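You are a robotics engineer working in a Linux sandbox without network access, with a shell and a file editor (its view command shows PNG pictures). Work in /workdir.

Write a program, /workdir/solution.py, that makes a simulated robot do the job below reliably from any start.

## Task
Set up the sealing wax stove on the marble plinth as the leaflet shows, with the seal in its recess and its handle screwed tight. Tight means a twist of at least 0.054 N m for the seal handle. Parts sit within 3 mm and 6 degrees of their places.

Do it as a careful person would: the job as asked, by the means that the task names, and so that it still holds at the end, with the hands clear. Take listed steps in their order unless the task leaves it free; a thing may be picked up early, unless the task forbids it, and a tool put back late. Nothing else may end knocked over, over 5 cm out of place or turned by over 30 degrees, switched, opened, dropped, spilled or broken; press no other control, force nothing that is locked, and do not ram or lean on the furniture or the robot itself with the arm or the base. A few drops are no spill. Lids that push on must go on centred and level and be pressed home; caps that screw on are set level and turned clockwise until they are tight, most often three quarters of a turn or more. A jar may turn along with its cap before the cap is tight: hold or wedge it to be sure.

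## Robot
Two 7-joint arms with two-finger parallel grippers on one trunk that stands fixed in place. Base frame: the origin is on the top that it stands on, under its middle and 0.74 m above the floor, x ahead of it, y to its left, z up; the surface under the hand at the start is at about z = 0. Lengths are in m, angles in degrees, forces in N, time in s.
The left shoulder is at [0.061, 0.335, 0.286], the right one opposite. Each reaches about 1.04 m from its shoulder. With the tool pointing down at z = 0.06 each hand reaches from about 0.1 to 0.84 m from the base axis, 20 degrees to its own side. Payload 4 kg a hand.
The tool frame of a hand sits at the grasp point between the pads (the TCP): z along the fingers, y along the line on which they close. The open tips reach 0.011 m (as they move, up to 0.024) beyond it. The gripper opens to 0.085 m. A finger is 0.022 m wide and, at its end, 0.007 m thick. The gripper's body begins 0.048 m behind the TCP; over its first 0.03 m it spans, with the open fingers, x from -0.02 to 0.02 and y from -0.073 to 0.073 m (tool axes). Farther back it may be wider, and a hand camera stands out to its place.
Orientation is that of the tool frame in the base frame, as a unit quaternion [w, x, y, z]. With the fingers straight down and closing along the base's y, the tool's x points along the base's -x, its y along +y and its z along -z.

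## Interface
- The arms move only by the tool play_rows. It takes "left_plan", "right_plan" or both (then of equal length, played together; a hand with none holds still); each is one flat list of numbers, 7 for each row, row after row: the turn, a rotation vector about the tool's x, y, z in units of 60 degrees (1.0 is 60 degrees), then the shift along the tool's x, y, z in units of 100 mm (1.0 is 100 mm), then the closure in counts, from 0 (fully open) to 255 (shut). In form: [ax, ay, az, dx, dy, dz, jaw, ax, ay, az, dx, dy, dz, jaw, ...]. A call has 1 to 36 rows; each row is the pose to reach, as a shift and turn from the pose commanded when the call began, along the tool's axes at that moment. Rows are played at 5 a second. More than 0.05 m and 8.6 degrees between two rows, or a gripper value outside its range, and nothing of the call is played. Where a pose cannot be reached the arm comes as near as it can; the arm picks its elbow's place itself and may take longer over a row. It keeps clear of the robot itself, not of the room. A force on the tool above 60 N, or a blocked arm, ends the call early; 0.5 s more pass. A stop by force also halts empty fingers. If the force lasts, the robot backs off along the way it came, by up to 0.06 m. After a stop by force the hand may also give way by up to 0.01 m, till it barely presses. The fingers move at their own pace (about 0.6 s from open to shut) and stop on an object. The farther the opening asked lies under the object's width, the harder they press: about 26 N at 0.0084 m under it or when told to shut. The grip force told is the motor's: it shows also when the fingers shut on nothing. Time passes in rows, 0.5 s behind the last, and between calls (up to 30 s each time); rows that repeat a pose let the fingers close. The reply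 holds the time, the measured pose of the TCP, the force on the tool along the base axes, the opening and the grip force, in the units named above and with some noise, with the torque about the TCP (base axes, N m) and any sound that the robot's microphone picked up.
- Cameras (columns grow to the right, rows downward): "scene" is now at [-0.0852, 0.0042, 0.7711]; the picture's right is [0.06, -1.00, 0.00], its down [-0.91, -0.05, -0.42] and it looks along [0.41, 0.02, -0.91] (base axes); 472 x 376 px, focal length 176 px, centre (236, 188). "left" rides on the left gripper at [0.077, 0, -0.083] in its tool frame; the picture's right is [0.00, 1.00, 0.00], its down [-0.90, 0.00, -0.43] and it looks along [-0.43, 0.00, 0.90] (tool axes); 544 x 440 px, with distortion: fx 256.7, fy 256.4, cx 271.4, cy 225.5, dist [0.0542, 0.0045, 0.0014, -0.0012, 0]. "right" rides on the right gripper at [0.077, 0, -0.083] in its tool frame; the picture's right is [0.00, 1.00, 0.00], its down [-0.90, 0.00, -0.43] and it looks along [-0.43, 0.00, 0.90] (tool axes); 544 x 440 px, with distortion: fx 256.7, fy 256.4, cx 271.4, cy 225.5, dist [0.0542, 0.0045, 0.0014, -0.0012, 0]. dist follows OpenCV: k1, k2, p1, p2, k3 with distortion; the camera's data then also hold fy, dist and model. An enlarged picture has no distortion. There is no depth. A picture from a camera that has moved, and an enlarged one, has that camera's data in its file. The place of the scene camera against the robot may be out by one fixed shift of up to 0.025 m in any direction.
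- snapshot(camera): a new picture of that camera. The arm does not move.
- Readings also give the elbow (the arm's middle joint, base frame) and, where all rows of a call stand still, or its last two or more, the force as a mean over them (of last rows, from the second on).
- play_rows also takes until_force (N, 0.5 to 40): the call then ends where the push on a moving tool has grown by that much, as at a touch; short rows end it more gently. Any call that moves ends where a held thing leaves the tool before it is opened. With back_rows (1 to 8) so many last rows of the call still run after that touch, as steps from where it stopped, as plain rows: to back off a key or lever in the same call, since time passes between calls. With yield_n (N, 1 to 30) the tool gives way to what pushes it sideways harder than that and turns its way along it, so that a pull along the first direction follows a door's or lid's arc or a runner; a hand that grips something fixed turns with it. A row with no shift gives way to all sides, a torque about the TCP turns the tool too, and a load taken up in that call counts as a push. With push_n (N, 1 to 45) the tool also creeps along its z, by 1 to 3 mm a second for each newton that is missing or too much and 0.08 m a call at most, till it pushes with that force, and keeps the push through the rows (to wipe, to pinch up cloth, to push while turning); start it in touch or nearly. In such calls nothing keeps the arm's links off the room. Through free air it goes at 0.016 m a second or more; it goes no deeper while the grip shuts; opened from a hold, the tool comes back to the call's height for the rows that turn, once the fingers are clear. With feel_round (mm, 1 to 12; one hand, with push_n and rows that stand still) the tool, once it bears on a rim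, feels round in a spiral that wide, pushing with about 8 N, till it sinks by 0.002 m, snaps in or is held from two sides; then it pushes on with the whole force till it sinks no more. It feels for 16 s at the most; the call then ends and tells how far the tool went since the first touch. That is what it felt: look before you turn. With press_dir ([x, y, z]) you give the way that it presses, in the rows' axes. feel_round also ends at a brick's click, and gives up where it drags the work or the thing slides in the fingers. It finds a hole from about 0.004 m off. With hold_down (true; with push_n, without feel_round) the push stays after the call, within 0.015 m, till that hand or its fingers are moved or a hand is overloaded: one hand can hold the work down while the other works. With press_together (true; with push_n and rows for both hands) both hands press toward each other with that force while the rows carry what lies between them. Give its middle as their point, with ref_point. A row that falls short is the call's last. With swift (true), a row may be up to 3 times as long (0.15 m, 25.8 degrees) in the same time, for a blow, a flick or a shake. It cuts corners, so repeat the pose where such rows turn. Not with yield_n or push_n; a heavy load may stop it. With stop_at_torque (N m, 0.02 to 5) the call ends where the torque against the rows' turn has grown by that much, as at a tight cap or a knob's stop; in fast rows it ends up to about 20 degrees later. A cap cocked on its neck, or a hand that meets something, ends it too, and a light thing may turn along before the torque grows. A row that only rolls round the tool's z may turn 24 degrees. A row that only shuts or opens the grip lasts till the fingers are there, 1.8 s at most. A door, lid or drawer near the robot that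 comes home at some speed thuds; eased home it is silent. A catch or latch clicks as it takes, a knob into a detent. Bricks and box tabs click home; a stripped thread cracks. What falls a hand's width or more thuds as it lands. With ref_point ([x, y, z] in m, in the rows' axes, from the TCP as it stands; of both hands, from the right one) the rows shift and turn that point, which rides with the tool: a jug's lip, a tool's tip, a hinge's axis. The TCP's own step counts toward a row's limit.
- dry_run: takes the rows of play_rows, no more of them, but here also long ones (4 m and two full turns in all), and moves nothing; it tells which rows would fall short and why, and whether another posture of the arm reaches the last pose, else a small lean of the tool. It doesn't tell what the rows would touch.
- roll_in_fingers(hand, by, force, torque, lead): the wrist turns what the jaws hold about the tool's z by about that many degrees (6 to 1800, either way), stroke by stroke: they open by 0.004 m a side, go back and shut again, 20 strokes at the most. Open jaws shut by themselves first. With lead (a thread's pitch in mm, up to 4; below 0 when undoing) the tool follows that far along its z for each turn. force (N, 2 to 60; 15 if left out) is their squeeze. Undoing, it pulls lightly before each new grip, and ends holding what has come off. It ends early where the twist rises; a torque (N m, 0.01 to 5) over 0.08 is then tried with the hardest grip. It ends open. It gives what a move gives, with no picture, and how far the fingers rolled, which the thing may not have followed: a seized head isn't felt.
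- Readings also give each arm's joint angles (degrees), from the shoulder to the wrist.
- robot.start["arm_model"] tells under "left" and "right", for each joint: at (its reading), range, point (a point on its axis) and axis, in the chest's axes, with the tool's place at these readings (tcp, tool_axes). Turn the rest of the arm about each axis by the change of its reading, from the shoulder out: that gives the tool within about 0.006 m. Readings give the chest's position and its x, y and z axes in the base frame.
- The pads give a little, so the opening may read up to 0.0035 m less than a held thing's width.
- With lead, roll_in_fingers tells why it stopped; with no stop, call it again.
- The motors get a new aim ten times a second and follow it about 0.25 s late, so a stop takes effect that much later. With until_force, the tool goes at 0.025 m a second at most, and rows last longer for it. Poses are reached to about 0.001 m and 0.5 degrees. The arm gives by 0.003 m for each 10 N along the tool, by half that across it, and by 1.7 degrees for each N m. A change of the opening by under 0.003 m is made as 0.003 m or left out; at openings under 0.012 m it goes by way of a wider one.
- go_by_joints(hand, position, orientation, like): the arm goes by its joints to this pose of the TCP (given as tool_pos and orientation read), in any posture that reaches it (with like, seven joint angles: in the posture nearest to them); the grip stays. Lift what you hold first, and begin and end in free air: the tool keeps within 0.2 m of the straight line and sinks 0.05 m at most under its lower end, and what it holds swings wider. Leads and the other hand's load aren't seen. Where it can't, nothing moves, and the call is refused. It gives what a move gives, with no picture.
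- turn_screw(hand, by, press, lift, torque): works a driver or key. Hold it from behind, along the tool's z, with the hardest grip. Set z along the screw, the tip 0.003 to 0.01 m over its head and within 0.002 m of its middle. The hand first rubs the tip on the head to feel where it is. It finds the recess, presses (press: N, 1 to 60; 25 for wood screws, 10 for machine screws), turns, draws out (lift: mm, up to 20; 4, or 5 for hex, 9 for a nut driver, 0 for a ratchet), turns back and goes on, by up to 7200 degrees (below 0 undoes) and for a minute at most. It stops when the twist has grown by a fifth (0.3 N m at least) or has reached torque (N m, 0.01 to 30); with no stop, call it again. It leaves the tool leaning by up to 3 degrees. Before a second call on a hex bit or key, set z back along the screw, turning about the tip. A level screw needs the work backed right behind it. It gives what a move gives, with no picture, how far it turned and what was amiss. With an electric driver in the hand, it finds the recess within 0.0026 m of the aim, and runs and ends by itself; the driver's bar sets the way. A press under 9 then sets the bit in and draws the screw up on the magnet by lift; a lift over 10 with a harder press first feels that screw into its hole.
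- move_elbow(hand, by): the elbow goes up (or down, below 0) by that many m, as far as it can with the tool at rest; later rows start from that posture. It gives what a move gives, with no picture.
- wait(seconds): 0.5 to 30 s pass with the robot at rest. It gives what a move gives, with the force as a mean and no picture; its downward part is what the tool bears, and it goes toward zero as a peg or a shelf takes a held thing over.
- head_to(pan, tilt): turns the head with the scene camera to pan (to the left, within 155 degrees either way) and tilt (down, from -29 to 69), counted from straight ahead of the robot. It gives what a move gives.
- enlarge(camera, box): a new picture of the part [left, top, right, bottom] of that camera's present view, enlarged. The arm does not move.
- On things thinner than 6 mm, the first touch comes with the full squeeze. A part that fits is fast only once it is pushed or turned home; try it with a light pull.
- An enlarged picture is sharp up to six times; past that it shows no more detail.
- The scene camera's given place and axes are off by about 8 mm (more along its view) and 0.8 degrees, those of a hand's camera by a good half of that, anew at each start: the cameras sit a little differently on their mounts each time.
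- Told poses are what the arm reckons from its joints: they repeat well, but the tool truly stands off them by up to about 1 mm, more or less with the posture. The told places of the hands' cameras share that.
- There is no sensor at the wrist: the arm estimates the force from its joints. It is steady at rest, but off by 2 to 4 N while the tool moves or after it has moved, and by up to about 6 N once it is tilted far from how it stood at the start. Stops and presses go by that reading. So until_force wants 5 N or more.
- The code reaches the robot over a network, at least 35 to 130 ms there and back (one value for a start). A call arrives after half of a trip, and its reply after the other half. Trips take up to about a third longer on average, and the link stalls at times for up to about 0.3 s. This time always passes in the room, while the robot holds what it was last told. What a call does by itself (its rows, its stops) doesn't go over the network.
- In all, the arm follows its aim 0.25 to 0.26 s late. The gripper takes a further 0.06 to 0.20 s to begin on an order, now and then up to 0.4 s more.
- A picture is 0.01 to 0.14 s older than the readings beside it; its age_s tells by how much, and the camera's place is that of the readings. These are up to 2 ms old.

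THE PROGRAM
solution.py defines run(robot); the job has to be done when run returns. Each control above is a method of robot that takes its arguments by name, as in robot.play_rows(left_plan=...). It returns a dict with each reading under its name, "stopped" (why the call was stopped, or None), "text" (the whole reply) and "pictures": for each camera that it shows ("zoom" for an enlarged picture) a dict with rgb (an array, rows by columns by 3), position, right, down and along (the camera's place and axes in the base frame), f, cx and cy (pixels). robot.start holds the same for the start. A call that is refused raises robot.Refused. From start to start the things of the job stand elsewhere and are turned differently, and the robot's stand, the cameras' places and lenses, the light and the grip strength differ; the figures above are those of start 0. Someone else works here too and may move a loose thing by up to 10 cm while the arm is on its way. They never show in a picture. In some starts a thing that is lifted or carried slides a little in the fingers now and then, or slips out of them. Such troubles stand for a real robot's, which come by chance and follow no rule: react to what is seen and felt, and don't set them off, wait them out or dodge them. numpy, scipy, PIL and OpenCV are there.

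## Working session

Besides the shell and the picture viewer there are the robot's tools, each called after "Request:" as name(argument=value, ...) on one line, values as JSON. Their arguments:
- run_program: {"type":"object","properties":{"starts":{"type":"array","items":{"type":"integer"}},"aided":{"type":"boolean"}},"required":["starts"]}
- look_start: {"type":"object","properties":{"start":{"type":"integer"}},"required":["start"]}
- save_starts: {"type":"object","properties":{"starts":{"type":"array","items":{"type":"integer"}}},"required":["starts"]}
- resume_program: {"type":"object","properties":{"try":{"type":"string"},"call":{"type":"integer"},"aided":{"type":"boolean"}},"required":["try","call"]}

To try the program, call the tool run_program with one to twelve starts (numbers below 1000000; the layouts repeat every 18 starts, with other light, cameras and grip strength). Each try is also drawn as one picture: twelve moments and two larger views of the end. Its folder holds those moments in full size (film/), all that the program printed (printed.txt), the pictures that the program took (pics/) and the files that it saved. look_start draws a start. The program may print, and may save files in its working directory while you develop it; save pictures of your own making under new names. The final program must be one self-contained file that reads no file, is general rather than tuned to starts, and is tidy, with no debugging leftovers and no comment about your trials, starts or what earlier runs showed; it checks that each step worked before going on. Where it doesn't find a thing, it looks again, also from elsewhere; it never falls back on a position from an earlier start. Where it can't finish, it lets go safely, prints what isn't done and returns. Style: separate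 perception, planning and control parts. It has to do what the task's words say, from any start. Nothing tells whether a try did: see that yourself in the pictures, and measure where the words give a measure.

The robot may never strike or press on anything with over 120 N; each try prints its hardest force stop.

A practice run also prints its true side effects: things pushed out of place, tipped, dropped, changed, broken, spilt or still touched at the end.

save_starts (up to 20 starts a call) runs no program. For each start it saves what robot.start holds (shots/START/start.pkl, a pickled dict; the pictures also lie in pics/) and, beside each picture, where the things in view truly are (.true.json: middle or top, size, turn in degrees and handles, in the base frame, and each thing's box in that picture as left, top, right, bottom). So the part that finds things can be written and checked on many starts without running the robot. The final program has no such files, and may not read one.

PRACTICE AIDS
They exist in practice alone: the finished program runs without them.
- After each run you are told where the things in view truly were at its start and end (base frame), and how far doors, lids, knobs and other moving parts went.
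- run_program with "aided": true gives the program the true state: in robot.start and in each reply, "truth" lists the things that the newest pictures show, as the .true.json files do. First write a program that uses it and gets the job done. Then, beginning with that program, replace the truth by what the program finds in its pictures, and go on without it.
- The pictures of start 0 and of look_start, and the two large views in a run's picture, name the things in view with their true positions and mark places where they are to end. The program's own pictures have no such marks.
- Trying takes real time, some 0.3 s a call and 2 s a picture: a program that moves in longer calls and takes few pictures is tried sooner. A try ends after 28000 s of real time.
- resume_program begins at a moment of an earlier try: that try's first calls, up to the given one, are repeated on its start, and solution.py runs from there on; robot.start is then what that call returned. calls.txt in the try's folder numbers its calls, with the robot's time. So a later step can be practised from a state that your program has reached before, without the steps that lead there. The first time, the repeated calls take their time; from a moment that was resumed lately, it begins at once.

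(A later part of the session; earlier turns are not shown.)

```bash
cd /workdir; cat src/20_perception.py src/25_scene.py
```

```text
# ======================================================================================
# Perception: fitting the shapes to the edges in the hand cameras' pictures
# ======================================================================================

# Tones are (brightness, red over blue, green over both) as logarithms, counted from the board's blue.
TONES = {
    BLUE: ((-2.0, -0.5, -0.12), (0.9, 0.28, 0.12)),
    WHITE: ((0.2, 0.33, -0.10), (3.0, 0.92, 0.10)),
    GREY: ((-3.0, 0.20, -0.12), (3.0, 0.92, 0.10)),
    DARK: ((-3.0, 0.25, -0.12), (0.3, 0.85, 0.10)),
    BRASS: ((-2.0, 0.10, 0.11), (3.0, 4.00, 2.00)),
    WOOD: ((-2.0, 0.85, -0.16), (0.7, 1.90, 0.04)),
    TAN: ((0.0, 0.90, 0.02), (3.0, 1.70, 0.17)),
    PURPLE: ((-2.0, -0.2, -2.00), (1.0, 0.90, -0.20)),
    MIRROR: ((-9.0, -9.0, -9.00), (9.0, 9.00, 9.00)),
}
TONE_SOFTNESS = np.array([0.4, 0.16, 0.06], np.float32)
CAMERA_MOUNT = at(77, 0, -83) @ turn(Y, -25.4) @ turn(Z, 90)
PICTURE_SIZE, PICTURE_MIDDLE = np.array([544, 440]), np.array([271.4, 225.5])
PICTURE_FOCAL, PICTURE_BULGE = 256.5, 0.0542

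Edges = namedtuple("Edges", "points pixels normals colours outline weights")


def tones(rgb):
    red, green, blue = cv2.split(np.log(rgb + np.float32(4)))
    return cv2.merge([green, red - blue, green - (red + blue) / 2])


def board_blue(rgb):
    """The tone of the board in a picture of which it fills a good part."""
    all_tones = tones(cv2.blur(rgb.astype(np.float32), (3, 3))).reshape(-1, 3)
    return np.median(all_tones[all_tones[:, 1] < np.percentile(all_tones[:, 1], 8) + 0.15], 0)


def sample(image, pixels):
    flat = pixels.astype(np.float32).reshape(len(pixels), -1, 2)
    values = cv2.remap(image, flat, None, cv2.INTER_LINEAR, borderMode=cv2.BORDER_REPLICATE)
    return values.reshape(pixels.shape[:-1] + image.shape[2:])


def contrast(a, b):
    """How plainly two colours differ, from 0 to 1."""
    difference = length(a - b) / (length(a + b) / 2 + 30)
    return difference ** 2 / (difference ** 2 + 0.1 ** 2)


@dataclass
class Camera:
    """What is learnt about a hand's camera: its pose on the tool and the board's tone in it."""
    mount: np.ndarray
    blue: np.ndarray = None

    def box(self, tool, point, radius):
        """The part of the picture that shows a ball about point, or None if that is out of view."""
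        x, y, depth = carry(inverse(tool @ self.mount), point)
        if depth < 0.03:
            return None
        slant = np.array([x, y]) / depth
        middle = PICTURE_MIDDLE + PICTURE_FOCAL * slant * (1 + PICTURE_BULGE * slant @ slant)
        size = PICTURE_FOCAL * radius / depth
        if (middle < size / 2).any() or (middle > PICTURE_SIZE - size / 2).any():
            return None
        half = np.clip(size * (1 + slant @ slant / 2), 37, 180) * np.array([1.23, 1])
        middle = np.clip(middle, half + 1, PICTURE_SIZE - half - 1)
        return [*(middle - half), *(middle + half)]


class View:
    """An enlarged picture, with the pose of the camera that took it."""

    def __init__(self, picture, camera, tool, gap=None):
        self.pose = tool @ camera.mount
        self.eye, self.into = self.pose[:3, 3], inverse(self.pose)
        self.focal, self.centre = float(picture["f"]), np.array([picture["cx"], picture["cy"]], float)
        self.rgb = cv2.GaussianBlur(picture["rgb"].astype(np.float32), (0, 0), 0.8)
        self.size, self.blue, self.maps = np.array(self.rgb.shape[1::-1]), camera.blue, {}
        self.open = np.ones(self.rgb.shape[:2], np.uint8)
        for solid in fingers(gap) + PALM[:1] if gap is not None else []:
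            corners = self.project(carry(tool, solid.surface(1.0)))
            cv2.fillConvexPoly(self.open, cv2.convexHull(corners.astype(np.int32)), 0)
        self.open = cv2.erode(self.open, np.ones((7, 7), np.uint8))

    def project(self, points):
        local = carry(self.into, points)
        return self.focal * local[..., :2] / np.maximum(local[..., 2:], 0.01) + self.centre

    def onto_level(self, pixels, height):
        """Where the rays of the pixels meet a level."""
        slant = (np.asarray(pixels) - self.centre) / self.focal
        rays = slant @ self.pose[:3, :2].T + self.pose[:3, 2]
        return self.eye + rays * (height - self.eye[2]) / np.minimum(rays[..., 2:], -0.05)

    def scale(self, point):
        """Pixels a metre at this point."""
        return self.focal / max(carry(self.into, point)[2], 0.01)

    def shows(self, pixels):
        column, row = np.clip(pixels, 0, self.size - 1).astype(int).T
        return ((pixels > 2) & (pixels < self.size - 3)).all(1) & (self.open[row, column] > 0)

    def likeness(self, colour):
        """How much each pixel looks like the colour, from 0 to 1."""
        if colour not in self.maps:
            low, high = np.array(TONES[colour], np.float32)
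            tone = tones(self.rgb) - self.blue
            inside = np.minimum(tone - low, high - tone) / TONE_SOFTNESS
            self.maps[colour] = np.clip(inside.min(2) + 0.5, 0, 1).astype(np.float32)
        return self.maps[colour]

    @cached_property
    def glare(self):
        """How far each pixel is washed out to white, as polished metal may be."""
        return np.clip((self.rgb[..., :2].min(2) - 225) / 20, 0, 1)

    def speck(self, point):
        """By what share the darkest spot close to the point is darker than what lies round it."""
        offsets = np.array(list(product(np.arange(-6, 6.1, 0.25), repeat=2)))
        patch = sample(self.rgb, self.project(point) + offsets * MM * self.scale(point)).mean(1).reshape(49, 49)
        patch = cv2.GaussianBlur(patch, (0, 0), 1)
        filled = cv2.morphologyEx(patch, cv2.MORPH_CLOSE, np.ones((13, 13)))
        return (1 - patch / filled)[12:-12, 12:-12].max()

    def own_colour(self, colours, pixels):
        result = np.zeros(pixels.shape[:-1], np.float32)
        for colour in set(colours):
            result[colours == colour] = sample(self.likeness(colour), pixels[colours == colour])
        return result

    def edges(self, shape, pose, others=()):
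        """The shape's edge points that should show in this picture."""
        points, tangents, outward, colours, outline = shape.edges(carry(inverse(pose), self.eye))
        points, tangents, outward = carry(pose, points), tangents @ pose[:3, :3].T, outward @ pose[:3, :3].T
        pixels = self.project(points)
        along, out = (self.project(points + MM * d) - pixels for d in (tangents, outward))
        normals = unit(along[:, ::-1] * [1, -1])
        normals *= np.where((normals * out).sum(1) < 0, -1, 1)[:, None]
        middle, shown = carry(pose, shape.middle), self.shows(pixels)
        for other in others:
            if length(other.middle - middle) < other.shape.radius + shape.radius + 0.06:
                shown[shown] = ~meets(other, points[shown], self.eye - points[shown])
        foreshortening = np.minimum(length(along) / (self.scale(middle) * MM), 1)
        weights = foreshortening * np.where(outline, 1, 0.4) * np.where(colours == MIRROR, 0.3, 1)
        return Edges(*(c[shown] for c in (points, pixels, normals, colours, outline, weights)))

    def evidence(self, edges, pixels, side):
        """How well each edge point is borne out at the pixels, looking side pixels to either side."""
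        step = side * edges.normals[:, None]
        inner, outer = pixels - step, pixels + step
        own, other = self.own_colour(edges.colours, inner), self.own_colour(edges.colours, outer)
        own = np.maximum(own, sample(self.glare, inner) * (edges.colours == BRASS)[:, None])
        colour = own * (1 - 0.5 * other * edges.outline[:, None])
        return contrast(sample(self.rgb, inner), sample(self.rgb, outer)) * (0.1 + 0.9 * colour)

    def slide(self, shape, pose, reach, others=()):
        """The best score of the shape when moved across the picture by up to reach, and that move."""
        edges, scale = self.edges(shape, pose, others), self.scale(carry(pose, shape.middle))
        if len(edges.points) < 12:
            return 0.0, np.zeros(3)
        edges = Edges(*(column[::1 + len(edges.points) // 130] for column in edges))
        side = max(1.5, min(0.06 * shape.radius, reach / 2) * scale)
        steps = side * np.arange(-(count := int(reach * scale / side + 0.5)), count + 1)
        moves = np.stack(np.meshgrid(steps, steps), -1).reshape(-1, 2)
        scores = edges.weights @ self.evidence(edges, edges.pixels[:, None] + moves, side)
        scores *= (1 - 0.05 * (length(moves) / (reach * scale)) ** 2) / (edges.weights.sum() + 3)
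        return scores.max(), self.pose[:3, :2] @ moves[scores.argmax()] / scale

    def nearest_edges(self, edges, reach):
        """For each edge point: how many pixels outward the picture's edge lies, and how plain it is."""
        count, side = int(reach / 0.6) + 2, 1.2
        offsets = 0.6 * np.arange(-count, count + 1)
        pixels = edges.pixels[:, None] + offsets[:, None] * edges.normals[:, None]
        across, along = side * edges.normals[:, None], 1.5 * edges.normals[:, None, ::-1] * [1, -1]
        inner, outer = (sum(sample(self.rgb, pixels + sign * across + k * along) for k in (-1, 0, 1)) / 3
                        for sign in (-1, 1))
        slope = length(inner - outer)
        peak = (slope[:, 1:-1] >= slope[:, :-2]) & (slope[:, 1:-1] > slope[:, 2:])
        plain = np.sqrt(contrast(inner, outer) * self.evidence(edges, pixels, 3.0))[:, 1:-1] * peak
        best = (plain * np.exp(-(offsets[1:-1] / reach) ** 2)).argmax(1)
        rows = np.arange(len(best))
        before, top, after = (slope[rows, best + k] for k in range(3))
        fine = np.clip((before - after) / (2 * (before - 2 * top + after) - 1e-6), -0.5, 0.5)
        return offsets[best + 1] + 0.6 * fine, plain[rows, best]

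    def support(self, shape, pose, others=()):
        """The share of the shape's edges that the picture shows where they should be."""
        edges = self.edges(shape, pose, others)
        if len(edges.points) < 12:
            return None
        near = max(1.0, 0.45 * MM * self.scale(carry(pose, shape.middle)))
        offsets, plain = self.nearest_edges(edges, 2 * near)
        return edges.weights @ (plain * np.exp(-(offsets / near) ** 2 / 2)) / (edges.weights.sum() + 3)

    @cached_property
    def ridges(self):
        """The pixels on the picture's edges, and how plain each is."""
        grey = np.log(cv2.GaussianBlur(self.rgb, (0, 0), 0.8).mean(2) + 25)
        slopes = [cv2.Sobel(grey, cv2.CV_32F, *order, scale=1 / 8) for order in ((1, 0), (0, 1))]
        steepness = np.hypot(*slopes)
        faintest = 1e4 * max(0.008, 2.5 * np.median(steepness))
        lines = cv2.Canny(*(np.int16(1e4 * slope) for slope in slopes), faintest, 1.7 * faintest, L2gradient=True)
        rows, columns = np.nonzero(lines * self.open)
        return np.c_[columns, rows], np.tanh(steepness[rows, columns] / 0.025)

    def explained(self, shape, pose, others=()):
        """The share of the picture's edges of the shape's colour near it that the shape accounts for."""
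        edges, middle = self.edges(shape, pose, others), carry(pose, shape.middle)
        pixels, plain = self.ridges
        coloured = cv2.dilate(self.likeness(shape.solids[0].colour), np.ones((5, 5)))[pixels[:, 1], pixels[:, 0]]
        near = (length(pixels - self.project(middle)) < 1.5 * shape.radius * self.scale(middle)) & (coloured > 0.5)
        offsets = (pixels[near, None] - edges.pixels) / (MM * self.scale(middle))
        across = (offsets * edges.normals).sum(2)
        match = np.exp(-(across / 0.8) ** 2 - (length(offsets) / 2.5) ** 4).max(1, initial=0)
        return plain[near] @ match / (plain[near].sum() + 1)


Fit = namedtuple("Fit", "pose support")


def fit(shape, guess, views, slack, reach=0.0, others=(), axes=np.eye(3)):
    """The pose near guess at which the shape's edges lie on those in the views.

    slack says how far the pose is likely to lie from guess: along the three axes (mm) and about
    them (degrees). All views but the last may be off by a shift of their own, as the arm is.
    """
    pose, start = guess, carry(guess, shape.middle)
    shifts = np.array([view.slide(shape, guess, reach, others)[1] if reach else np.zeros(3) for view in views])
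    pose, shifts = shift(shifts[-1]) @ pose, shifts - shifts[-1]
    stiffness = np.kron(np.eye(2), axes.T) / (np.asarray(slack) * np.repeat([MM, np.pi / 180], 3))[:, None]
    count = 3 + 3 * len(views)
    for width in np.array([2.2, 1.6, 1.1, 0.8, 0.6, 0.5]) * MM * (1 + shape.radius / 0.05):
        middle, sights = carry(pose, shape.middle), []
        for k, view in enumerate(views):
            edges = view.edges(shape, shift(shifts[k]) @ pose, others)
            if len(edges.points) >= 12:
                pixels = max(2.0, width * view.scale(middle))
                offsets, plain = view.nearest_edges(edges, pixels)
                gradient = np.stack([((view.project(edges.points + 1e-5 * axis) - edges.pixels) * edges.normals).sum(1)
                                     for axis in (X, Y, Z)], 1) / 1e-5
                rows = np.zeros((len(offsets), count + 3))
                rows[:, :6] = np.hstack([gradient, np.cross(edges.points - middle - shifts[k], gradient)])
                rows[:, 6 + 3 * k:9 + 3 * k] = gradient
                weights = edges.weights * plain * 60 / (edges.weights.sum() + 30)
                sights.append((rows[:, :count], offsets, weights, pixels / 3))
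        prior = np.eye(count) / (1.5 * MM)
        prior[:6, :6] = stiffness
        strayed = np.r_[middle - start, np.radians(rotation_vector(pose @ inverse(guess))), shifts[:-1].ravel()]
        step = np.zeros(count)
        for softness in (2, 1.4, 1, 1):
            normal, pull = prior.T @ prior, -prior.T @ prior @ strayed
            for rows, offsets, weights, noise in sights:
                weighted = rows.T * weights / (1 + ((offsets - rows @ step) / (softness * noise)) ** 2) ** 2
                normal, pull = normal + weighted @ rows, pull + weighted @ offsets
            step = np.linalg.solve(normal, pull)
        pose = shift(step[:3]) @ turn_about(middle, np.degrees(step[3:6])) @ pose
        shifts[:-1] += step[6:].reshape(-1, 3)
    supports = [view.support(shape, shift(offset) @ pose, others) for view, offset in zip(views, shifts)]
    return Fit(pose, [support or 0.0 for support in supports])


def fit_held(part, tool, view, others, just_taken):
    """The pose of a part between the fingers: where it was, unless it has plainly slid down or swung in them."""
    axes, pinch = turn(Z, heading(tool[:3, 1]) - 90)[:3, :3], carry(tool, 12 * MM * Z)
    firm = fit(part.shape, part.pose, [view], (2, 0.5, 0.3, 0.5, 0.5, 0.5) if just_taken else [0.2] * 6, 0, others, axes)
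    options = [(max(firm.support[0] + 0.08, 0.25), firm.pose)]
    for swing, drop in product((0, -12, 12, -24, 24), (0, 6, 12)):
        guess = at(0, 0, -drop) @ turn_about(pinch, tool[:3, 1], swing) @ part.pose
        slid = fit(part.shape, guess, [view], (2, 0.5, 5, 2, 8, 2), 4 * MM, others, axes)
        off, turned = part.shape.misfit(part.pose, slid.pose)
        options.append((slid.support[0] - 0.003 * (off / MM + turned), slid.pose))
    return max(options, key=lambda option: option[0])[1]


def calibrate(pictures, blue, gap):
    """A hand's camera with its true pose on the tool, from where both open finger pads show in its pictures."""
    views = [View(picture, Camera(CAMERA_MOUNT, blue), np.eye(4)) for picture in pictures]
    pads = [pad(gap, side) for side in (-1, 1)]
    both = Shape("pads", pads[0].solids + pads[1].solids)
    poses = [fit(both, shift(depth * MM * view.pose[:3, 2]), [view], (10, 10, 10, 0.5, 0.5, 0.5), 10 * MM).pose
             for view, depth in product(views, range(-20, 21, 4))]
    best = max(poses, key=lambda pose: sum(min(view.support(each, pose) or 0 for each in pads) for view in views))
    return Camera(inverse(best) @ CAMERA_MOUNT, blue)


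# The heights (mm) at which parts rest on these, and in the plinth's holes; a pillar's pin hangs down into its holder.
FLOORS = {PLINTH: [(PLINTH.solids[0], 35), (PLINTH.holes[1], 29)] + [(hole, 26) for hole in PLINTH.holes[2:]],
          STAND: [(STAND.solids[0], 23)], REST: [(REST.solids[0], 23)], HOLDER: [(HOLDER.solids[0], 13)]}
# The leaflet leans back behind the board. Along its foot run the upright lines of its sides, frames and grey panel.
LEAFLET_FACE, LEAFLET_WIDTH = at(158, 0, 0) @ turn(Y, 27), 420
LEAFLET_LINES = [210, 200, 0, -57, -172, -200, -210]  # mm to the left of its middle
PLAIN = 0.58  # a fit with this much support leaves no doubt


class Scene:
    """What is known to be on the table, and how to find a thing among the rest."""

    def __init__(self):
        self.board, self.leaflet, self.things = None, None, []

    def find_board(self, views):
        """Places the board and its fittings; tells whether the views bear them out."""
        points = []
        for view in views:
            blue = ((view.likeness(BLUE) > 0.5) * view.open).astype(np.uint8)
            rows, columns = np.nonzero(cv2.morphologyEx(blue, cv2.MORPH_OPEN, np.ones((15, 15))))
            points.append(view.onto_level(np.c_[columns, rows], BOARD_TOP))
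        middle, size, angle = cv2.minAreaRect(np.vstack(points)[:, :2].astype(np.float32))
        guess = shift([*middle, 0]) @ turn(Z, wrap(angle + 90 * (size[0] > size[1]), 180))
        pose = fit(BOARD, guess, views, (30, 30, 0.5, 0.1, 0.1, 3)).pose

        def score(board):
            return np.mean([max(view.slide(shape, board @ place, 8 * MM)[0] for view in views)
                            for shape, place in FITTINGS])

        self.board = Thing(BOARD, max((pose, pose @ turn(Z, 180)), key=score))
        self.things = [Thing(shape, self.board.pose @ place) for shape, place in FITTINGS]
        self.leaflet = self.find_leaflet(views)
        return score(self.board.pose)

    def find_leaflet(self, views):
        """Places the leaflet by its upright lines; if they don't show, it counts as filling all its possible room."""
        face = shift(self.board.pose[:3, 3]) @ LEAFLET_FACE
        strip = carry(face, np.array(list(product([0], range(-400, 401), range(30, 70, 3)))) * MM)
        lines = np.zeros(797)
        for view in views:
            pixels = view.project(strip)
            grey = np.where(view.shows(pixels), np.log(sample(view.rgb, pixels).mean(1) + 25), np.nan).reshape(801, -1)
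            lines = np.maximum(lines, np.nan_to_num(np.tanh(abs(grey[4:] - grey[:-4]) / 0.06)).mean(1))
        middles = np.arange(-150, 151)
        scores = lines[398 + middles[:, None] + LEAFLET_LINES].mean(1)
        middle, doubt = (middles[scores.argmax()], 8) if scores.max() > 0.2 else (0, 110)
        body = Block(WHITE, (40, LEAFLET_WIDTH + 2 * doubt, 300), at(20, 0, 150))
        return Thing(Shape("leaflet", [body]), face @ at(0, middle, 0))

    def record(self, thing, pose, views):
        thing.pose, thing.views = pose, views
        self.things = self.others(thing) + [thing]

    def others(self, *left_out):
        return [thing for thing in self.things if thing not in left_out]

    def on_board(self, points, margin=0.0):
        local = carry(inverse(self.board.pose), points)
        return (abs(local[..., :2]) < BOARD.solids[0].half[:2] - margin).all(-1)

    def on_table(self, points):
        """Whether the points are on the table, and not where the leaflet stands."""
        x, y, _ = np.moveaxis(points - self.board.pose[:3, 3], -1, 0)
        behind = (x > 0.165) & (abs(points[..., 1] - self.leaflet.middle[1]) < (LEAFLET_WIDTH / 2 + 15) * MM)
        return (x > -0.37) & (x < 0.35) & (abs(y) < 0.8) & ~behind

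    def floors(self, points):
        """The height of the table, or of the board or a flat top on it, under each point."""
        heights = BOARD_TOP * self.on_board(points)
        for thing in self.things:
            for solid, height in FLOORS.get(thing.shape, []):
                local = carry(inverse(thing.pose), points) * [1, 1, 0] + (20 if thing.shape is PLINTH else 9) * MM * Z
                heights = np.where(solid.distance(local) < 0, height * MM, heights)
        return heights

    def seats(self, shape):
        """The poses in which the shape would sit in the plinth, or on what is seated there."""
        return [thing.pose @ place for thing in self.things if thing.shape is PLINTH
                for seated, place in STEPS if seated is shape]

    def near_step(self, point, radius):
        """Whether the floor's height changes within radius of the point."""
        around = point + np.array([carry(turn(Z, yaw), (radius + 3 * MM) * X) for yaw in range(0, 360, 20)])
        return np.ptp(self.floors(np.vstack([around, point]))) > 0

    def patches(self, colour, radius, view, others):
        """The pixels that look most like a patch of this colour and radius (mm), and belong to none of the others."""
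        grid = np.stack(np.meshgrid(*map(np.arange, view.size)), -1)
        places = view.onto_level(grid, BOARD_TOP)
        free = view.open * (self.on_board(places, 3 * MM) if colour == WHITE else self.on_table(places))
        for other in others:
            for solid in other.shape.solids:
                if colour in (solid.colour, {TAN: BRASS, GREY: WHITE}.get(solid.colour)):
                    corners = view.project(carry(other.pose, solid.surface(0.01)))
                    cv2.fillConvexPoly(free, cv2.convexHull(corners.astype(np.int32)), 0)
        free = cv2.erode(free, np.ones((5, 5)))
        size = radius * MM * view.scale(places[tuple(view.size[::-1] // 2)])
        likeness = cv2.morphologyEx(view.likeness(colour), cv2.MORPH_CLOSE, np.ones((int(0.8 * size) | 1,) * 2)) * free
        response = cv2.GaussianBlur(likeness, (0, 0), 0.6 * size) - cv2.GaussianBlur(likeness, (0, 0), 1.3 * size)
        peaks = (response >= cv2.dilate(response, np.ones((int(size) | 1,) * 2))) & (response > 0.06)
        return grid[peaks][np.argsort(-response[peaks])[:7]]

    def guesses(self, shape, view, pixel, step):
        """The poses in which the shape may lie with its mark at this pixel."""
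        mark, place = np.array(shape.mark[1]) * MM, view.onto_level(pixel, 2 * BOARD_TOP)
        floor = self.floors(place) if shape is not PLINTH else BOARD_TOP
        leans = shape.leans if self.near_step(place, 1.5 * shape.radius) else ()
        for tilt, spin in [*product(shape.rests, [0]), *leans]:
            rest = turn(Y, -tilt) @ turn(Z, spin)
            height = floor + carry(rest, mark)[2] - carry(rest, shape.skin)[:, 2].min()
            period = 360 if tilt % 180 else 360 / shape.order if shape.order else step
            for yaw in spread(0, period, step):
                yield shift(view.onto_level(pixel, height)) @ turn(Z, yaw) @ rest @ shift(-mark)

    def free_places(self, view, others):
        """Places 25 mm apart all over the floors in view, where none of the others is."""
        grid = np.array(list(product(span(-0.05, 0.7, 0.025), span(-0.9, 0.9, 0.025), [0])))
        grid = grid[self.on_table(grid) & view.shows(view.project(grid))]
        grid[:, 2] = self.floors(grid)
        return grid[np.min([other.distance(grid + 10 * MM * Z) for other in others], 0) > 4 * MM]

    def spot(self, shape, views, others):
        """Rough poses at which the shape may be, the likeliest first."""
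        (colours, _, radius), found, step = shape.mark, [], 9 if shape is PLINTH else 24
        for view in views:
            groups = [self.guesses(shape, view, pixel, step)
                      for colour in colours for pixel in self.patches(colour, radius, view, others)]
            if shape is TEA_LIGHT:  # only its outline tells it from the white table and plinth
                groups.append(map(shift, self.free_places(view, others)))
            for guesses in groups:
                slides = [(*view.slide(shape, guess, 0.6 * shape.radius), guess) for guess in guesses]
                score, offset, guess = max(slides, key=lambda slide: slide[0])
                found.append((score, shift(offset) @ guess))
        distinct = []
        for _, pose in sorted(found, key=lambda entry: -entry[0]):
            middle = carry(pose, shape.middle)
            if all(length(middle - carry(other, shape.middle)) > min(shape.radius, 0.03) for other in distinct):
                distinct.append(pose)
        return distinct

    def recognise(self, shape, rough, views, others):
        """How the shape lies near a rough pose, whichever way round, by enlarged views of that place."""
        mark = np.array(shape.mark[1]) * MM
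        pixel = views[-1].project(carry(rough, mark))
        guesses = list(self.guesses(shape, views[-1], pixel, 6 if shape is PLINTH else 12))
        reach = 6 * MM + 0.2 * shape.radius
        scores = [sum(view.slide(shape, guess, reach)[0] for view in views) for guess in guesses]
        ranked = [guesses[k] for k in np.argsort(scores)[::-1]]
        tilts = [round(guess[2, 2], 2) for guess in ranked]
        best = [guess for k, guess in enumerate(ranked) if tilts[:k].count(tilts[k]) < 2]
        best += [seat for seat in self.seats(shape) if length(views[-1].project(carry(seat, mark)) - pixel)
                 < shape.radius * views[-1].scale(seat[:3, 3])]

        def merit(found):
            return np.mean([support * view.explained(shape, found.pose, others)
                            for view, support in zip(views, found.support)])

        return max((self.settle(shape, guess, views, others) for guess in [rough] + best), key=merit)

    def settle(self, shape, guess, views, others):
        """Fits a thing at rest: flat on its floor, unless it leans on something or is caught up on it."""
        reach = 6 * MM + 0.2 * shape.radius
        if shape is PLINTH:
            guess = shift([*guess[:2, 3], BOARD_TOP]) @ turn(Z, heading(guess[:3, 0]))
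            fits = [fit(shape, guess @ at(x, y, 0), views, (3, 3, 0.5, 0.2, 0.2, 2), 0, others)
                    for x, y in [(0, 0), *product((-2.5, 2.5), repeat=2)]]
            fits.append(fit(shape, guess, views, (20, 20, 0.5, 0.2, 0.2, 15), reach, others))
            return max(fits, key=lambda found: found.support[-1] - min(0.08, 12 * length((found.pose - guess)[:3, 3])))
        free = Thing(shape, fit(shape, guess, views, (20, 20, 2, 8, 8, 15), reach, others).pose)
        rest = shape.nearest_rest(free.pose[2, :3])
        axis, lean = aligning(free.pose[:3, :3] @ rest, Z)
        flat = Thing(shape, turn_about(free.middle, axis, lean) @ free.pose)
        flat = fit(shape, self.landed(flat, views[-1]), views, (20, 20, 0.4, 0.3, 0.3, 10), 3 * MM, others)
        if not self.may_lean(free, others):
            return flat
        leaning = fit(shape, self.landed(free, views[-1]), views, (20, 20, 0.4, 3, 3, 10), 3 * MM, others)
        nearly_level = rest[2] == 1 and np.radians(lean) * shape.girth < 0.75 * BOARD_TOP
        found = leaning if leaning.support[-1] > flat.support[-1] + (0.1 if nearly_level else -0.03) else flat
        caught = found
        for _ in range(3 * (found.support[-1] < PLAIN + 0.1)):
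            caught = fit(shape, caught.pose, views, (20, 20, 20, 15, 15, 15), 6 * MM, others)
        skin = carry(caught.pose, shape.skin)
        sunk = (skin[:, 2] < self.floors(skin) - 3 * MM).mean() > 0.02
        return caught if not sunk and caught.support[-1] > max(0.45, found.support[-1] + 0.12) else found

    def landed(self, thing, view):
        """The thing's pose, moved along the line of sight until it rests on a floor."""
        drop = min(np.unique(self.floors(carry(thing.pose, thing.shape.skin))) - thing.bottom, key=abs)
        ray = thing.middle - view.eye
        return shift(ray * drop / min(ray[2], -0.5 * length(ray)) * (abs(drop) < 14 * MM)) @ thing.pose

    def may_lean(self, thing, others):
        """Whether there is a step or another thing for it to lean on."""
        skin = carry(thing.pose, thing.shape.skin)
        return self.near_step(thing.middle, thing.shape.radius) or any(
            other.distance(skin).min() < 4 * MM for other in others)

    @staticmethod
    def right_way_round(shape, found, view):
        """The fit, with a tea light turned end for end if the face in view says so: its top has the wick."""
        facing = unit(view.eye - carry(found.pose, shape.middle)) @ found.pose[:3, 2]
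        if shape is not TEA_LIGHT or abs(facing) < 0.35:
            return found
        top_in_view = found.pose if facing > 0 else found.pose @ shape.end_for_end
        has_wick = view.speck(carry(top_in_view, WICK)) > 0.1
        return found._replace(pose=top_in_view if has_wick else top_in_view @ shape.end_for_end)

    def is_real(self, shape, found, view, others, expected):
        """Whether the view bears a fit out, and it takes up no other thing's room."""
        skin = carry(found.pose, shape.skin)
        inside = max(np.mean(other.distance(skin) < -2 * MM) for other in others)
        if shape is TEA_LIGHT and found.pose[2, 2] < 0.5 and any(
                shape.misfit(seat, found.pose)[0] < 8 * MM for seat in self.seats(shape)):
            return False  # without a wick, that is the empty ring
        if expected:
            return found.support[-1] > 0.28 and inside < 0.1
        in_view = view.shows(view.project(skin)).mean() > (0.3 if shape is PLINTH else 0.7)
        return found.support[-1] > {PLINTH: 0.33, HEAD: 0.4}.get(shape, 0.48) and inside < 0.1 and in_view
```

```bash
cd /workdir; cat src/30_planning.py
```

```text
# ======================================================================================
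# Planning: what the arms reach, how to hold a part, where to put it, and the way there
# ======================================================================================

SHOULDERS = {"left": np.array([0.061, 0.335, 0.286]), "right": np.array([0.061, -0.335, 0.286])}
TABLE_HALVES = {"left": np.array([0.20, 0.16, 0.0]), "right": np.array([0.20, -0.21, 0.0])}
UPPER_ARM, FOREARM, WRIST_TO_TOOL = 0.421, 0.3144, 0.3095
FINGER_PLAY = 9  # mm that the jaws open wider than a part
STAND_OFF = at(0, 0, -70)  # where the hand waits before a grasp and after it
ROW_SHIFT, ROW_TURN = 0.04, 8.0
SWIVELS = (0, -25, 25, -50, 50)  # of the elbow from its highest place, about the line from shoulder to wrist
LINK_RADIUS, LONGEST_HOP = 0.048, 75
# What a travelling hand keeps clear of everything. A loaded one goes lower, so that a fall is short.
ROOM, CARRYING_ROOM, LEAST_ROOM = 20 * MM, 10 * MM, 3 * MM
LIFTS = np.r_[0:100:8, 100:300:20] * MM
BLOCKED = 1e4  # what a way without room costs
BULGES = (0, 0.05, -0.05, 0.11, -0.11, 0.18, -0.18)  # by which a way may swing out sideways

MAST = Shape("mast", [Round(DARK, [(0, 51), (60, 51), (70, 45), (800, 45)]), Block(DARK, (300, 200, 800), at(-130, 0, 400))])
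TRUNK = Shape("trunk", MAST.solids + [Round(WHITE, [(0, 46), (340, 46)], shift(shoulder * [1, 1, 0]))
                                      for shoulder in SHOULDERS.values()])

# The pads close on point, where the part is width wide; their tips reach one of bites beyond it
# and one of offsets to the side (all mm). They close across its z, unless it is held lengthwise.
Hold = namedtuple("Hold", "point width bites offsets cost lengthwise", defaults=[(0,), 0, False])
# The part sinks by depth into its seat and is pressed on by up to press (both mm), with the tool
# leaning by lean at most. Between two grasps it can be set down on the board at any of tilts, each at its cost.
Handling = namedtuple("Handling", "holds depth press lean tilts")
HANDLING = {
    TEA_LIGHT: Handling([Hold((0, 0, 8), 38, (6, 1, -1), (0, 5, -5)), Hold((0, 0, 8), 16, (4, -6), (0,), 4, True)],
                        5, 3, 15, {0: 0, 15: 2, 90: 11, 180: 25}),
    PILLAR: Handling([Hold((0, 0, z), 12, (10, 4, 1), cost=cost) for z, cost in ((45, 0), (21, 0.2), (55, 1), (11, 1))]
                     + [Hold((0, 0, z), 6, (4, 1), cost=4) for z in (-2, 68)] + [Hold((0, 0, 33), 66, (4, 2), (0, 7, -7), 5, True)],
                     9, 3, 62, {90: 0, 0: 15}),
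    PLATE: Handling([Hold((0, 0, 4), 58, (7, 2), (0, 12, -12))], 9, 3, 15, {0: 0}),
    SPOON: Handling([Hold((x, 0, 8.7), 12, (6, 3.5), (0, 7, -7), cost) for x, cost in ((-58, 0), (-68, 0.4), (-78, 1))],
                    9, -1.5, 25, {0: 0, 45: 4, 70: 6, 169: 20}),
    HEAD: Handling([Hold((0, 0, 7), 24, (5, 2, -1), (0, 4, -4))], 6, 3, 15, {0: 0, 15: 2, 30: 4, 90: 11, 125: 16}),
    HANDLE: Handling([Hold((0, 0, 57), 29, (10, 6), (0, 5, -5)), Hold((0, 0, 7), 19, (6, 4), (0, 5, -5), 2)],
                     4, 3, 3, {0: 0, 84: 10}),
}

Posture = namedtuple("Posture", "joints cost")
Stance = namedtuple("Stance", "points axes tool")  # where the joints and the tool are
Grip = namedtuple("Grip", "pose width")  # the tool's pose in the part's frame, and the part's width in mm
Transfer = namedtuple("Transfer", "side grip goal")


def lean_of(tools):
    return angle_between(tools[..., :3, 2], -Z)


def raised(pose, height):
    return shift(height * Z) @ pose


def angle_about(axis, a, b):
    return np.degrees(np.arctan2((np.cross(a, b) * axis).sum(-1), (a * b).sum(-1)))


def posture(side, tools, swivel):
    """Rough joint angles for these tool poses, and a cost that grows towards the arm's limits, to infinity."""
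    pointing, shoulder = tools[..., :3, 2], SHOULDERS[side]
    to_wrist = tools[..., :3, 3] - WRIST_TO_TOOL * pointing - shoulder
    stretch, along = length(to_wrist)[..., None], unit(to_wrist)
    hinge = unit(np.cross(Z, along))
    outward = np.cos(np.radians(swivel)) * np.cross(along, hinge) + np.sin(np.radians(swivel)) * hinge
    cosine = np.clip((UPPER_ARM ** 2 - FOREARM ** 2 + stretch ** 2) / (2 * stretch * UPPER_ARM), -1, 1)
    upper = cosine * along + np.sqrt(1 - cosine ** 2) * outward
    fore = unit(to_wrist - UPPER_ARM * upper)
    elbow_axis, wrist_axis = np.cross(outward, along), unit(np.cross(fore, pointing))
    shoulder_axis = unit(np.cross(Z, upper))
    shoulder_axis *= np.where((shoulder_axis * elbow_axis).sum(-1) < 0, -1, 1)[..., None]
    sense = np.sign(shoulder[1])
    joints = [sense * angle_about(Z, shoulder_axis, Y), angle_about(shoulder_axis, Z, upper),
              sense * angle_about(upper, shoulder_axis, elbow_axis), angle_between(upper, fore),
              sense * angle_about(fore, elbow_axis, wrist_axis), angle_between(fore, pointing),
              sense * angle_about(pointing, wrist_axis, -tools[..., :3, 1])]
    elbow = shoulder + UPPER_ARM * upper
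    from_mast = MAST.distance(np.array([elbow - 0.12 * upper, elbow, elbow + 0.15 * fore, elbow + 0.3 * fore])).min(0)
    cost = (lean_of(tools) / 40) ** 2 + (swivel / 60) ** 2
    for value, easy, limit in ((abs(joints[0]), 110, 168), (joints[1], 10, -15), (abs(joints[2]), 45, 120),
                               (joints[3], 135, 143), (joints[3], 84, 36), (abs(joints[4]), 60, 160),
                               (joints[5], 90, 112), (joints[5], 35, 12), (abs(joints[6]), 105, 168),
                               (from_mast, 0.12, 0.07)):
        share = np.maximum((value - easy) / (limit - easy), 0)
        cost += np.where(share > 1, np.inf, 2 * share ** 2)
    return Posture(np.stack(joints, -1), cost)


def easiest(side, tools, *nearby):
    """The posture for each tool pose whose swivel does best for it and the nearby poses together."""
    postures = [[posture(side, poses, swivel) for poses in (tools, *nearby)] for swivel in SWIVELS]
    joints = np.array([row[0].joints for row in postures])
    costs = np.array([[each.cost for each in row] for row in postures]).mean(1)
    return Posture(np.take_along_axis(joints, costs.argmin(0)[None, ..., None], 0)[0], costs.min(0))


def journey(before, after):
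    """A rough cost of moving an arm between two sets of joint angles."""
    return abs(after - before).max(-1) / 200


class Chain:
    """An arm's joints, as the robot describes them."""

    def __init__(self, model, chest):
        self.angles, self.limits = np.array(model["at"]), np.array(model["range"])
        self.points, self.axes = np.add(model["point"], chest), unit(np.array(model["axis"]))
        self.tool = shift(np.add(model["tcp"], chest)) @ turn(rotation_vector(np.transpose(model["tool_axes"])))

    def stance(self, joints):
        pose, points, axes = np.eye(4), [], []
        for point, axis, change in zip(self.points, self.axes, joints - self.angles):
            points.append(carry(pose, point))
            axes.append(pose[:3, :3] @ axis)
            pose = pose @ turn_about(point, axis, change)
        return Stance(np.array(points), np.array(axes), pose @ self.tool)

    def solve(self, target, joints):
        """The joint angles near these that bring the tool to the target; None if there are none."""
        for _ in range(12):
            points, axes, tool = self.stance(joints)
            error = np.r_[(target - tool)[:3, 3], 0.3 * np.radians(rotation_vector(target @ inverse(tool)))]
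            if length(error) < 0.02 * MM:
                return joints if (abs(joints - self.limits.mean(1)) < np.ptp(self.limits, axis=1) / 2).all() else None
            slopes = np.c_[np.cross(axes, tool[:3, 3] - points), 0.3 * axes]
            joints = joints + np.degrees(slopes @ np.linalg.solve(slopes.T @ slopes + 1e-4 * np.eye(6), error))
        return None

    def spine(self, joints):
        """Points along the middle of the upper arm and the forearm."""
        shoulder, elbow, wrist = self.stance(joints).points[[1, 3, 5]]
        return np.vstack([np.linspace(shoulder, elbow, 9)[3:], np.linspace(elbow, wrist, 7)[1:]])

    def links(self, joints):
        """The upper arm and the forearm, as things in another arm's way."""
        corners = self.stance(joints).points[[1, 3, 5]]
        for start, end in zip(corners, corners[1:]):
            radius, reach = LINK_RADIUS / MM, length(end - start) / MM
            link = Shape("link", [Round(WHITE, [(-radius, radius), (reach + radius, radius)])])
            yield Thing(link, shift(start) @ turn(*aligning(Z, end - start)))


def hand_points(tool, gap_mm):
    """Points on the hand, and the margin that each wants: the farther from the tips, the more."""
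    skin = hand(gap_mm).skin
    return carry(tool, skin), 0.06 * (skin[:, 2].max() - skin[:, 2])


def obstacles(scene, *left_out):
    fixed = [scene.board, scene.leaflet] if scene.board else []
    return [Thing(TRUNK, np.eye(4))] + fixed + scene.others(*left_out)


def clearance(things, points, margins=0.0, enough=ROOM):
    """How far each set of points stays from the table and the things, beyond the margins; enough at most."""
    margins, flat = np.broadcast_to(margins, points.shape[:-1]), points.reshape(-1, 3)
    gaps, reach = np.minimum(points[..., 2] - margins, enough), enough + margins.max()
    least, most = flat.min(0), flat.max(0)
    for thing in things:
        corners = carry(thing.pose, thing.shape.corners)
        low, high = corners.min(0) - reach, corners.max(0) + reach
        if (low < most).all() and (least < high).all():
            near = ((low < points) & (points < high)).all(-1)
            gaps[near] = np.minimum(gaps[near], thing.distance(points[near]) - margins[near])
    return gaps.min(-1)


def crowding(things, tool, width):
    """The cost of coming to this pose and closing the hand there: infinite where it would run into something."""
    least = np.inf
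    for pose, gap_mm in ((tool, width + FINGER_PLAY), (tool, width), (tool @ STAND_OFF, width + FINGER_PLAY)):
        least = min(least, clearance(things, *hand_points(pose, gap_mm)))
        if least < -1.5 * MM:
            return np.inf
    return 2 * np.exp((0.5 - least / MM) / 1.5)


def hand_frames(thing, hold):
    """The ways to turn a hand for the hold, in the thing's frame: the jaws about level, the fingers pointing down."""
    order, up = thing.shape.order, thing.pose[2, :3]
    first = unit(np.cross(up, Z)) if order == 0 and abs(up[2]) < 0.95 else Y
    across = [carry(turn(Z, spin), first) for spin in range(0, 360, {0: 15, 1: 180, 4: 90}[order])]
    for closing in (Z, -Z) if hold.lengthwise else across:
        if abs(closing @ up) < 0.5:
            down, frame = unit(closing * (closing @ up) - up), at(*hold.point)
            frame[:3, :3] = np.c_[np.cross(closing, down), closing, down]
            yield frame


def grasps(thing):
    """The grips in which the thing can be taken from above, and their costs."""
    grips, costs = [], []
    for hold in HANDLING[thing.shape].holds:
        frames = np.reshape(list(hand_frames(thing, hold)), (-1, 4, 4))
        for lean, bite, offset in product(range(-60, 61, 10), hold.bites, hold.offsets):
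            approach = turn(Y, lean) @ at(offset, 0, bite - tip_reach(hold.width * MM) / MM)
            grips += [Grip(pose, hold.width) for pose in frames @ approach]
            costs += [hold.cost + 0.08 * (hold.bites[0] - bite) + 0.05 * abs(offset)] * len(frames)
    behind_fingers = [max(0, -carry(inverse(grip.pose), thing.shape.middle)[0]) for grip in grips]
    return grips, np.array(costs) + 40 * np.array(behind_fingers)


@dataclass
class Goals:
    """Poses to bring a part to, their costs, and how far the tool may lean there."""
    poses: np.ndarray
    costs: np.ndarray
    lean: float = 70.0


def seat_goals(shape, seat):
    poses = np.array([seat @ turn(Z, spin) for spin in range(0, 360, 360 // shape.order if shape.order else 15)])
    poses = np.vstack([poses, poses @ shape.end_for_end]) if shape.reversible else poses
    return Goals(poses, np.zeros(len(poses)), HANDLING[shape].lean)


def open_places(scene, thing, count=5):
    """Places on the board with room all round for the hand, near the thing and the plinth."""
    grid = product(span(-0.10, 0.06, 0.02), span(-0.36, 0.36, 0.02), [BOARD_TOP + 8 * MM])
    places = carry(scene.board.pose, np.array(list(grid)))
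    others = scene.others(thing)
    room = np.min([other.distance(places) for other in others], 0) - thing.shape.radius
    tools = np.array([shift(place + 0.06 * Z) @ turn(X, 180) for place in places])
    costs = np.minimum(*(easiest(side, tools).cost for side in SHOULDERS)) + np.exp((0.04 - room) / 0.012)
    for anchor in [thing] + [other for other in others if other.shape is PLINTH]:
        costs += 2 * length(places - anchor.middle)
    chosen = []
    for k in np.argsort(costs):
        if len(chosen) < count and room[k] > 0.012 and all(length(places[k] - place) > 0.07 for place, _ in chosen):
            chosen.append((places[k], costs[k]))
    return chosen


def regrasp_strain(pose):
    """How hard it is to come at a lying thing from between above and its top, so as to set it upright."""
    axis, tilt = aligning(Z, pose[:3, 2])
    slanted = shift(pose[:3, 3]) @ turn(axis, min(tilt / 2, 48))
    tools = np.array([slanted @ turn(Z, heading(pose[:3, 2]) + yaw) @ turn(X, 180) for yaw in (0, 180)])
    return min(6, *(easiest(side, tools).cost.min() for side in SHOULDERS))


def staging_goals(scene, thing):
    """Poses on the open board in which the thing can wait for another grasp; the more upright the better."""
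    axis, tilt = aligning(Z, thing.pose[:3, 2])
    poses, costs = [], []
    for (place, cost), (new_tilt, price) in product(open_places(scene, thing), HANDLING[thing.shape].tilts.items()):
        if new_tilt < tilt + 14 or thing.shape.reversible:
            rest = Thing(thing.shape, turn(axis, new_tilt - tilt) @ thing.pose)
            rest.pose = shift([*-rest.middle[:2], BOARD_TOP - rest.bottom]) @ rest.pose
            for yaw in range(0, 360, 30):
                poses.append(shift(place * [1, 1, 0]) @ turn(Z, yaw) @ rest.pose)
                costs.append(cost + price + (regrasp_strain(poses[-1]) if new_tilt > 45 else 0))
    return Goals(np.reshape(poses, (-1, 4, 4)), np.array(costs))


@lru_cache(maxsize=None)
def hand_corners(gap_mm):
    skin = hand(gap_mm).skin
    return skin[ConvexHull(skin).vertices].astype(np.float32)


def transfers(scene, thing, goals, arms, held=None):
    """Ways to bring the thing to one of the goals, the best first.

    arms maps each side that may do it to its joint angles; held is the grip if it has the thing already.
    """
    things, known = obstacles(scene, thing), {}
    grips, grip_costs = ([held], 0) if held else grasps(thing)
    if not grips or not len(goals.poses):
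        return

    def crowded(tool, width):
        key = (width, *np.round(tool[:3] * [50, 50, 50, 2000]).ravel())
        if key not in known:
            known[key] = crowding(things, tool, width)
        return known[key]

    poses = np.array([grip.pose for grip in grips])
    picks, puts = thing.pose @ poses, goals.poses[:, None] @ poses
    possible, widths = lean_of(puts) <= goals.lean, np.array([grip.width for grip in grips])
    for width in set(widths.tolist()):
        tools = puts[chosen := possible & (widths == width)]
        lowest = (tools[:, 2, :3].astype(np.float32) @ hand_corners(width).T).min(1) + tools[:, 2, 3]
        possible[chosen] = lowest > BOARD_TOP
    possible = np.nonzero(possible)
    costs = np.full((len(arms), *puts.shape[:2]), np.inf)
    for k, (side, joints) in enumerate(arms.items()):
        pick, put = (easiest(side, tools, tools @ STAND_OFF) for tools in (picks, puts[possible]))
        costs[k][possible] = put.cost + journey(pick.joints[possible[1]], put.joints)
        costs[k] += goals.costs[:, None] + grip_costs
        if not held:
            costs[k] += pick.cost + 2 * journey(joints, pick.joints)
    pick_checked, put_checked = np.full(len(grips), bool(held)), np.zeros(puts.shape[:2], bool)
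    while len(known) < 2000:
        arm, goal, grasp = np.unravel_index(costs.argmin(), costs.shape)
        width = grips[grasp].width
        if np.isinf(costs[arm, goal, grasp]):
            return
        if not pick_checked[grasp]:
            fits = thing.distance(hand_points(picks[grasp], width + FINGER_PLAY)[0]).min() > 2 * MM
            costs[:, :, grasp] += crowded(picks[grasp], width) if fits else np.inf
            pick_checked[grasp] = True
        elif not put_checked[goal, grasp]:
            costs[:, goal, grasp] += crowded(puts[goal, grasp], width)
            put_checked[goal, grasp] = True
        else:
            yield Transfer(list(arms)[arm], grips[grasp], goals.poses[goal])
            alike = effort(puts[goal, grasp], puts) if held else effort(picks[grasp], picks)
            costs[arm] = np.where(alike < 0.05, np.inf, costs[arm])


def effort(a, b):
    """A rough cost of moving the tool between two poses."""
    cosine = ((a[..., :3, :3] * b[..., :3, :3]).sum((-1, -2)) - 1) / 2
    return np.arccos(np.clip(cosine, -1, 1)) / 6 + length(a[..., :3, 3] - b[..., :3, 3])


def apart(a, b):
    """The distance and the angle between two poses."""
    return length(a[:3, 3] - b[:3, 3]), length(rotation_vector(inverse(a) @ b))


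def line(start, end, step=ROW_SHIFT):
    """The poses of a straight move, one for each row."""
    distance, angle = apart(start, end)
    turning = rotation_vector(inverse(start) @ end)
    count = max(1, int(np.ceil(max(distance / step, angle / ROW_TURN))))
    return [shift((end - start)[:3, 3] * share) @ start @ turn(turning, share)
            for share in np.arange(1, count + 1) / count]


class Router:
    """Finds ways for one arm, with its hand and its load, among the things."""

    def __init__(self, chain, things, gap_mm, load=None):
        """load: the points of what the hand holds, in the tool's frame."""
        self.chain, self.things, self.loaded = chain, things, load is not None
        self.room = CARRYING_ROOM if self.loaded else ROOM
        self.points, self.margins = (column[::3] for column in hand_points(np.eye(4), gap_mm))
        if self.loaded:
            self.points, self.margins = np.vstack([self.points, load]), np.r_[self.margins, np.zeros(len(load))]

    def tools(self, joints):
        return np.array([self.chain.stance(each).tool for each in joints])

    def gaps(self, tools):
        points = self.points @ tools[:, :3, :3].transpose(0, 2, 1) + tools[:, None, :3, 3]
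        return clearance(self.things, points, self.margins, self.room)

    def route(self, here, end, headroom):
        """The joint angles to go by from here to end, or None if there is no clear way."""
        here = np.clip(here, *(self.chain.limits + [3, -3]).T)
        stations = np.linspace(here, end, 3 + int(length((end - here) * [1, 1, 1, 1, 0.6, 0.6, 0.25]) / 2.5))
        direct, ways = self.tools(stations), []
        for bulge in BULGES:
            tools, first, last = self.bent(direct, bulge)
            if cells := self.course(self.cramp(tools, direct), first, last, headroom):
                stops, levels = np.transpose(cells)
                tools = tools[stops]
                tools[:, 2, 3] += LIFTS[levels]
                lack = self.room - self.gaps(tools)
                cost = tools[:, 2, 3].mean() + 0.15 * abs(bulge) + 3 * lack.max() + 10 * lack.mean()
                ways.append((cost, tools, stations[stops]))
                if not self.loaded and lack.max() < self.room / 2:
                    break
        for _, tools, near in sorted(ways, key=lambda way: way[0]):
            path = [self.chain.solve(tool, joints) for tool, joints in zip(tools, near)]
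            if all(joints is not None for joints in path) and self.links_clear(path):
                return self.hops(np.array(path))
        return None

    def bent(self, direct, bulge):
        """The poses swung out sideways, and with a load lowered to the lower end; the levels of the two ends."""
        tools, ends = direct.copy(), direct[[0, -1], :3, 3]
        sideways = unit(np.cross(Z, ends[1] - ends[0]))
        tools[:, :3, 3] += np.outer(np.sin(np.linspace(0, np.pi, len(tools))), bulge * sideways)
        if not self.loaded:
            return tools, 0, 0
        levels = abs(LIFTS[:, None] - ends[:, 2] + ends[:, 2].min()).argmin(0)
        tools[:, 2, 3] = np.linspace(*(ends[:, 2] - LIFTS[levels]), len(tools))
        return tools, *levels

    def cramp(self, tools, direct):
        """What the lack of room costs for each pose at each level of LIFTS."""
        first, last = self.gaps(direct[[0, -1]])
        gain = (0.7 * np.arange(len(tools)) - 1) * MM  # a way from a cramped end may take a while to get clear
        least = np.minimum(LEAST_ROOM, np.minimum(first + gain, last + gain[::-1]))
        gaps = np.array([self.gaps(raised(tools, lift)) for lift in LIFTS])
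        return np.where(gaps > least, 12 * (self.room - gaps), BLOCKED).T

    @staticmethod
    def course(cramp, first, last, headroom):
        """The cheapest course from the first level to the last, as (pose, level) cells; none if it is blocked.

        It rises before it moves on and sinks after, and only where both poses have room for that.
        """
        stops = [0, *range(len(cramp)), len(cramp) - 1]
        totals, origins = np.where(np.arange(len(LIFTS)) == first, 0, BLOCKED), []
        for a, b in zip(stops, stops[1:]):
            passage = np.cumsum(np.maximum(cramp[a], cramp[b]) + 0.002)
            options = totals[:, None] + abs(passage[:, None] - passage)
            origins.append(options.argmin(0))
            totals = options.min(0) + cramp[b] + abs(LIFTS - headroom)
        cells, level = [], last
        for a, b, origin in reversed(list(zip(stops, stops[1:], origins))):
            before = origin[level]
            cells += [(b, level)] + [(a, k) for k in range(level, before, -1)] + [(b, k) for k in range(level, before + 1)]
            level = before
        return list(dict.fromkeys([(0, first)] + cells[::-1])) if totals[last] < BLOCKED else []

    def links_clear(self, path):
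        spines = np.array([self.chain.spine(joints) for joints in path])
        gaps = clearance(self.things, spines, LINK_RADIUS)
        return gaps.min() > min(2 * LEAST_ROOM, gaps[0] - MM, gaps[-1] - MM)

    def hops(self, path):
        """A few of the path's joint angles, between which the arm may go straight without losing room or height."""
        if len(path) < 3:
            return [path[-1]]
        planned, straight = self.tools(path), self.tools(np.linspace(path[0], path[-1], len(path)))
        astray = (straight - planned)[:, :3, 3]
        too_high = self.loaded and astray[:, 2].max() > 15 * MM
        too_near = (self.gaps(straight) < self.gaps(planned) - 2 * MM).any()
        if not too_high and not too_near and abs(path[-1] - path[0])[:6].max() < LONGEST_HOP:
            return [path[-1]]
        split = 1 + length(astray[1:-1]).argmax() if too_high or too_near else len(path) // 2
        return self.hops(path[:split + 1]) + self.hops(path[split:])


def end_postures(chain, side, here, target, then):
    """Joint angles at the target, the best first, from which the poses in then are in reach as well."""
    options = [posture(side, np.array([target, *then]), swivel) for swivel in SWIVELS]
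    for cost, joints in sorted(((cost.mean() + journey(here, joints[0]), joints[0]) for joints, cost in options),
                               key=lambda option: option[0]):
        if np.isfinite(cost) and (joints := chain.solve(target, joints)) is not None:
            yield joints


def vantage(point, height, yaw=0.0, lean=0.0):
    """The tool pose that puts the camera so high, looking at point from the side given by yaw."""
    tool = turn(Z, yaw) @ turn(Y, lean) @ turn(X, 180)
    camera = tool @ CAMERA_MOUNT
    eye = point + camera[:3, 2] * (height - point[2]) / camera[2, 2]
    return shift(eye - camera[:3, 3]) @ tool


def vantages(sides, point, height, yaws, leans):
    """For each yaw that can be had, the arm and the tool pose that look at point most easily.

    sides is called for the arms to choose from, the handier one first.
    """
    for yaw in yaws:
        order = sides()
        side, tool = min(((side, vantage(point, height, yaw, lean)) for side, lean in product(order, leans)),
                         key=lambda option: easiest(*option).cost + 1.5 * order.index(option[0]))
        if np.isfinite(easiest(side, tool).cost):
            yield side, tool


def lookouts(sides, point):
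    """Where to search the table from: over the point first, then over each quarter, from one side after another."""
    quarters = [*TABLE_HALVES.values(), np.array([0.20, 0.55, 0]), np.array([0.20, -0.58, 0])]
    aims = [point * [1, 1, 0]] + sorted(quarters, key=lambda aim: length(aim - point))
    for yaw, aim in product((0, 90, -90, 180), aims):
        yield from vantages(sides, aim, 0.40, [yaw], (-12, 7))


def parking(side, joints):
    """Where an arm waits at its side of the table, turned so that it gets there soon."""
    place = shift([0.30, 0.58 * np.sign(SHOULDERS[side][1]), 0.22])
    tools = np.array([place @ turn(Z, yaw) @ turn(X, 180) for yaw in range(0, 360, 30)])
    postures = easiest(side, tools)
    return tools[(postures.cost + journey(joints, postures.joints)).argmin()]
```

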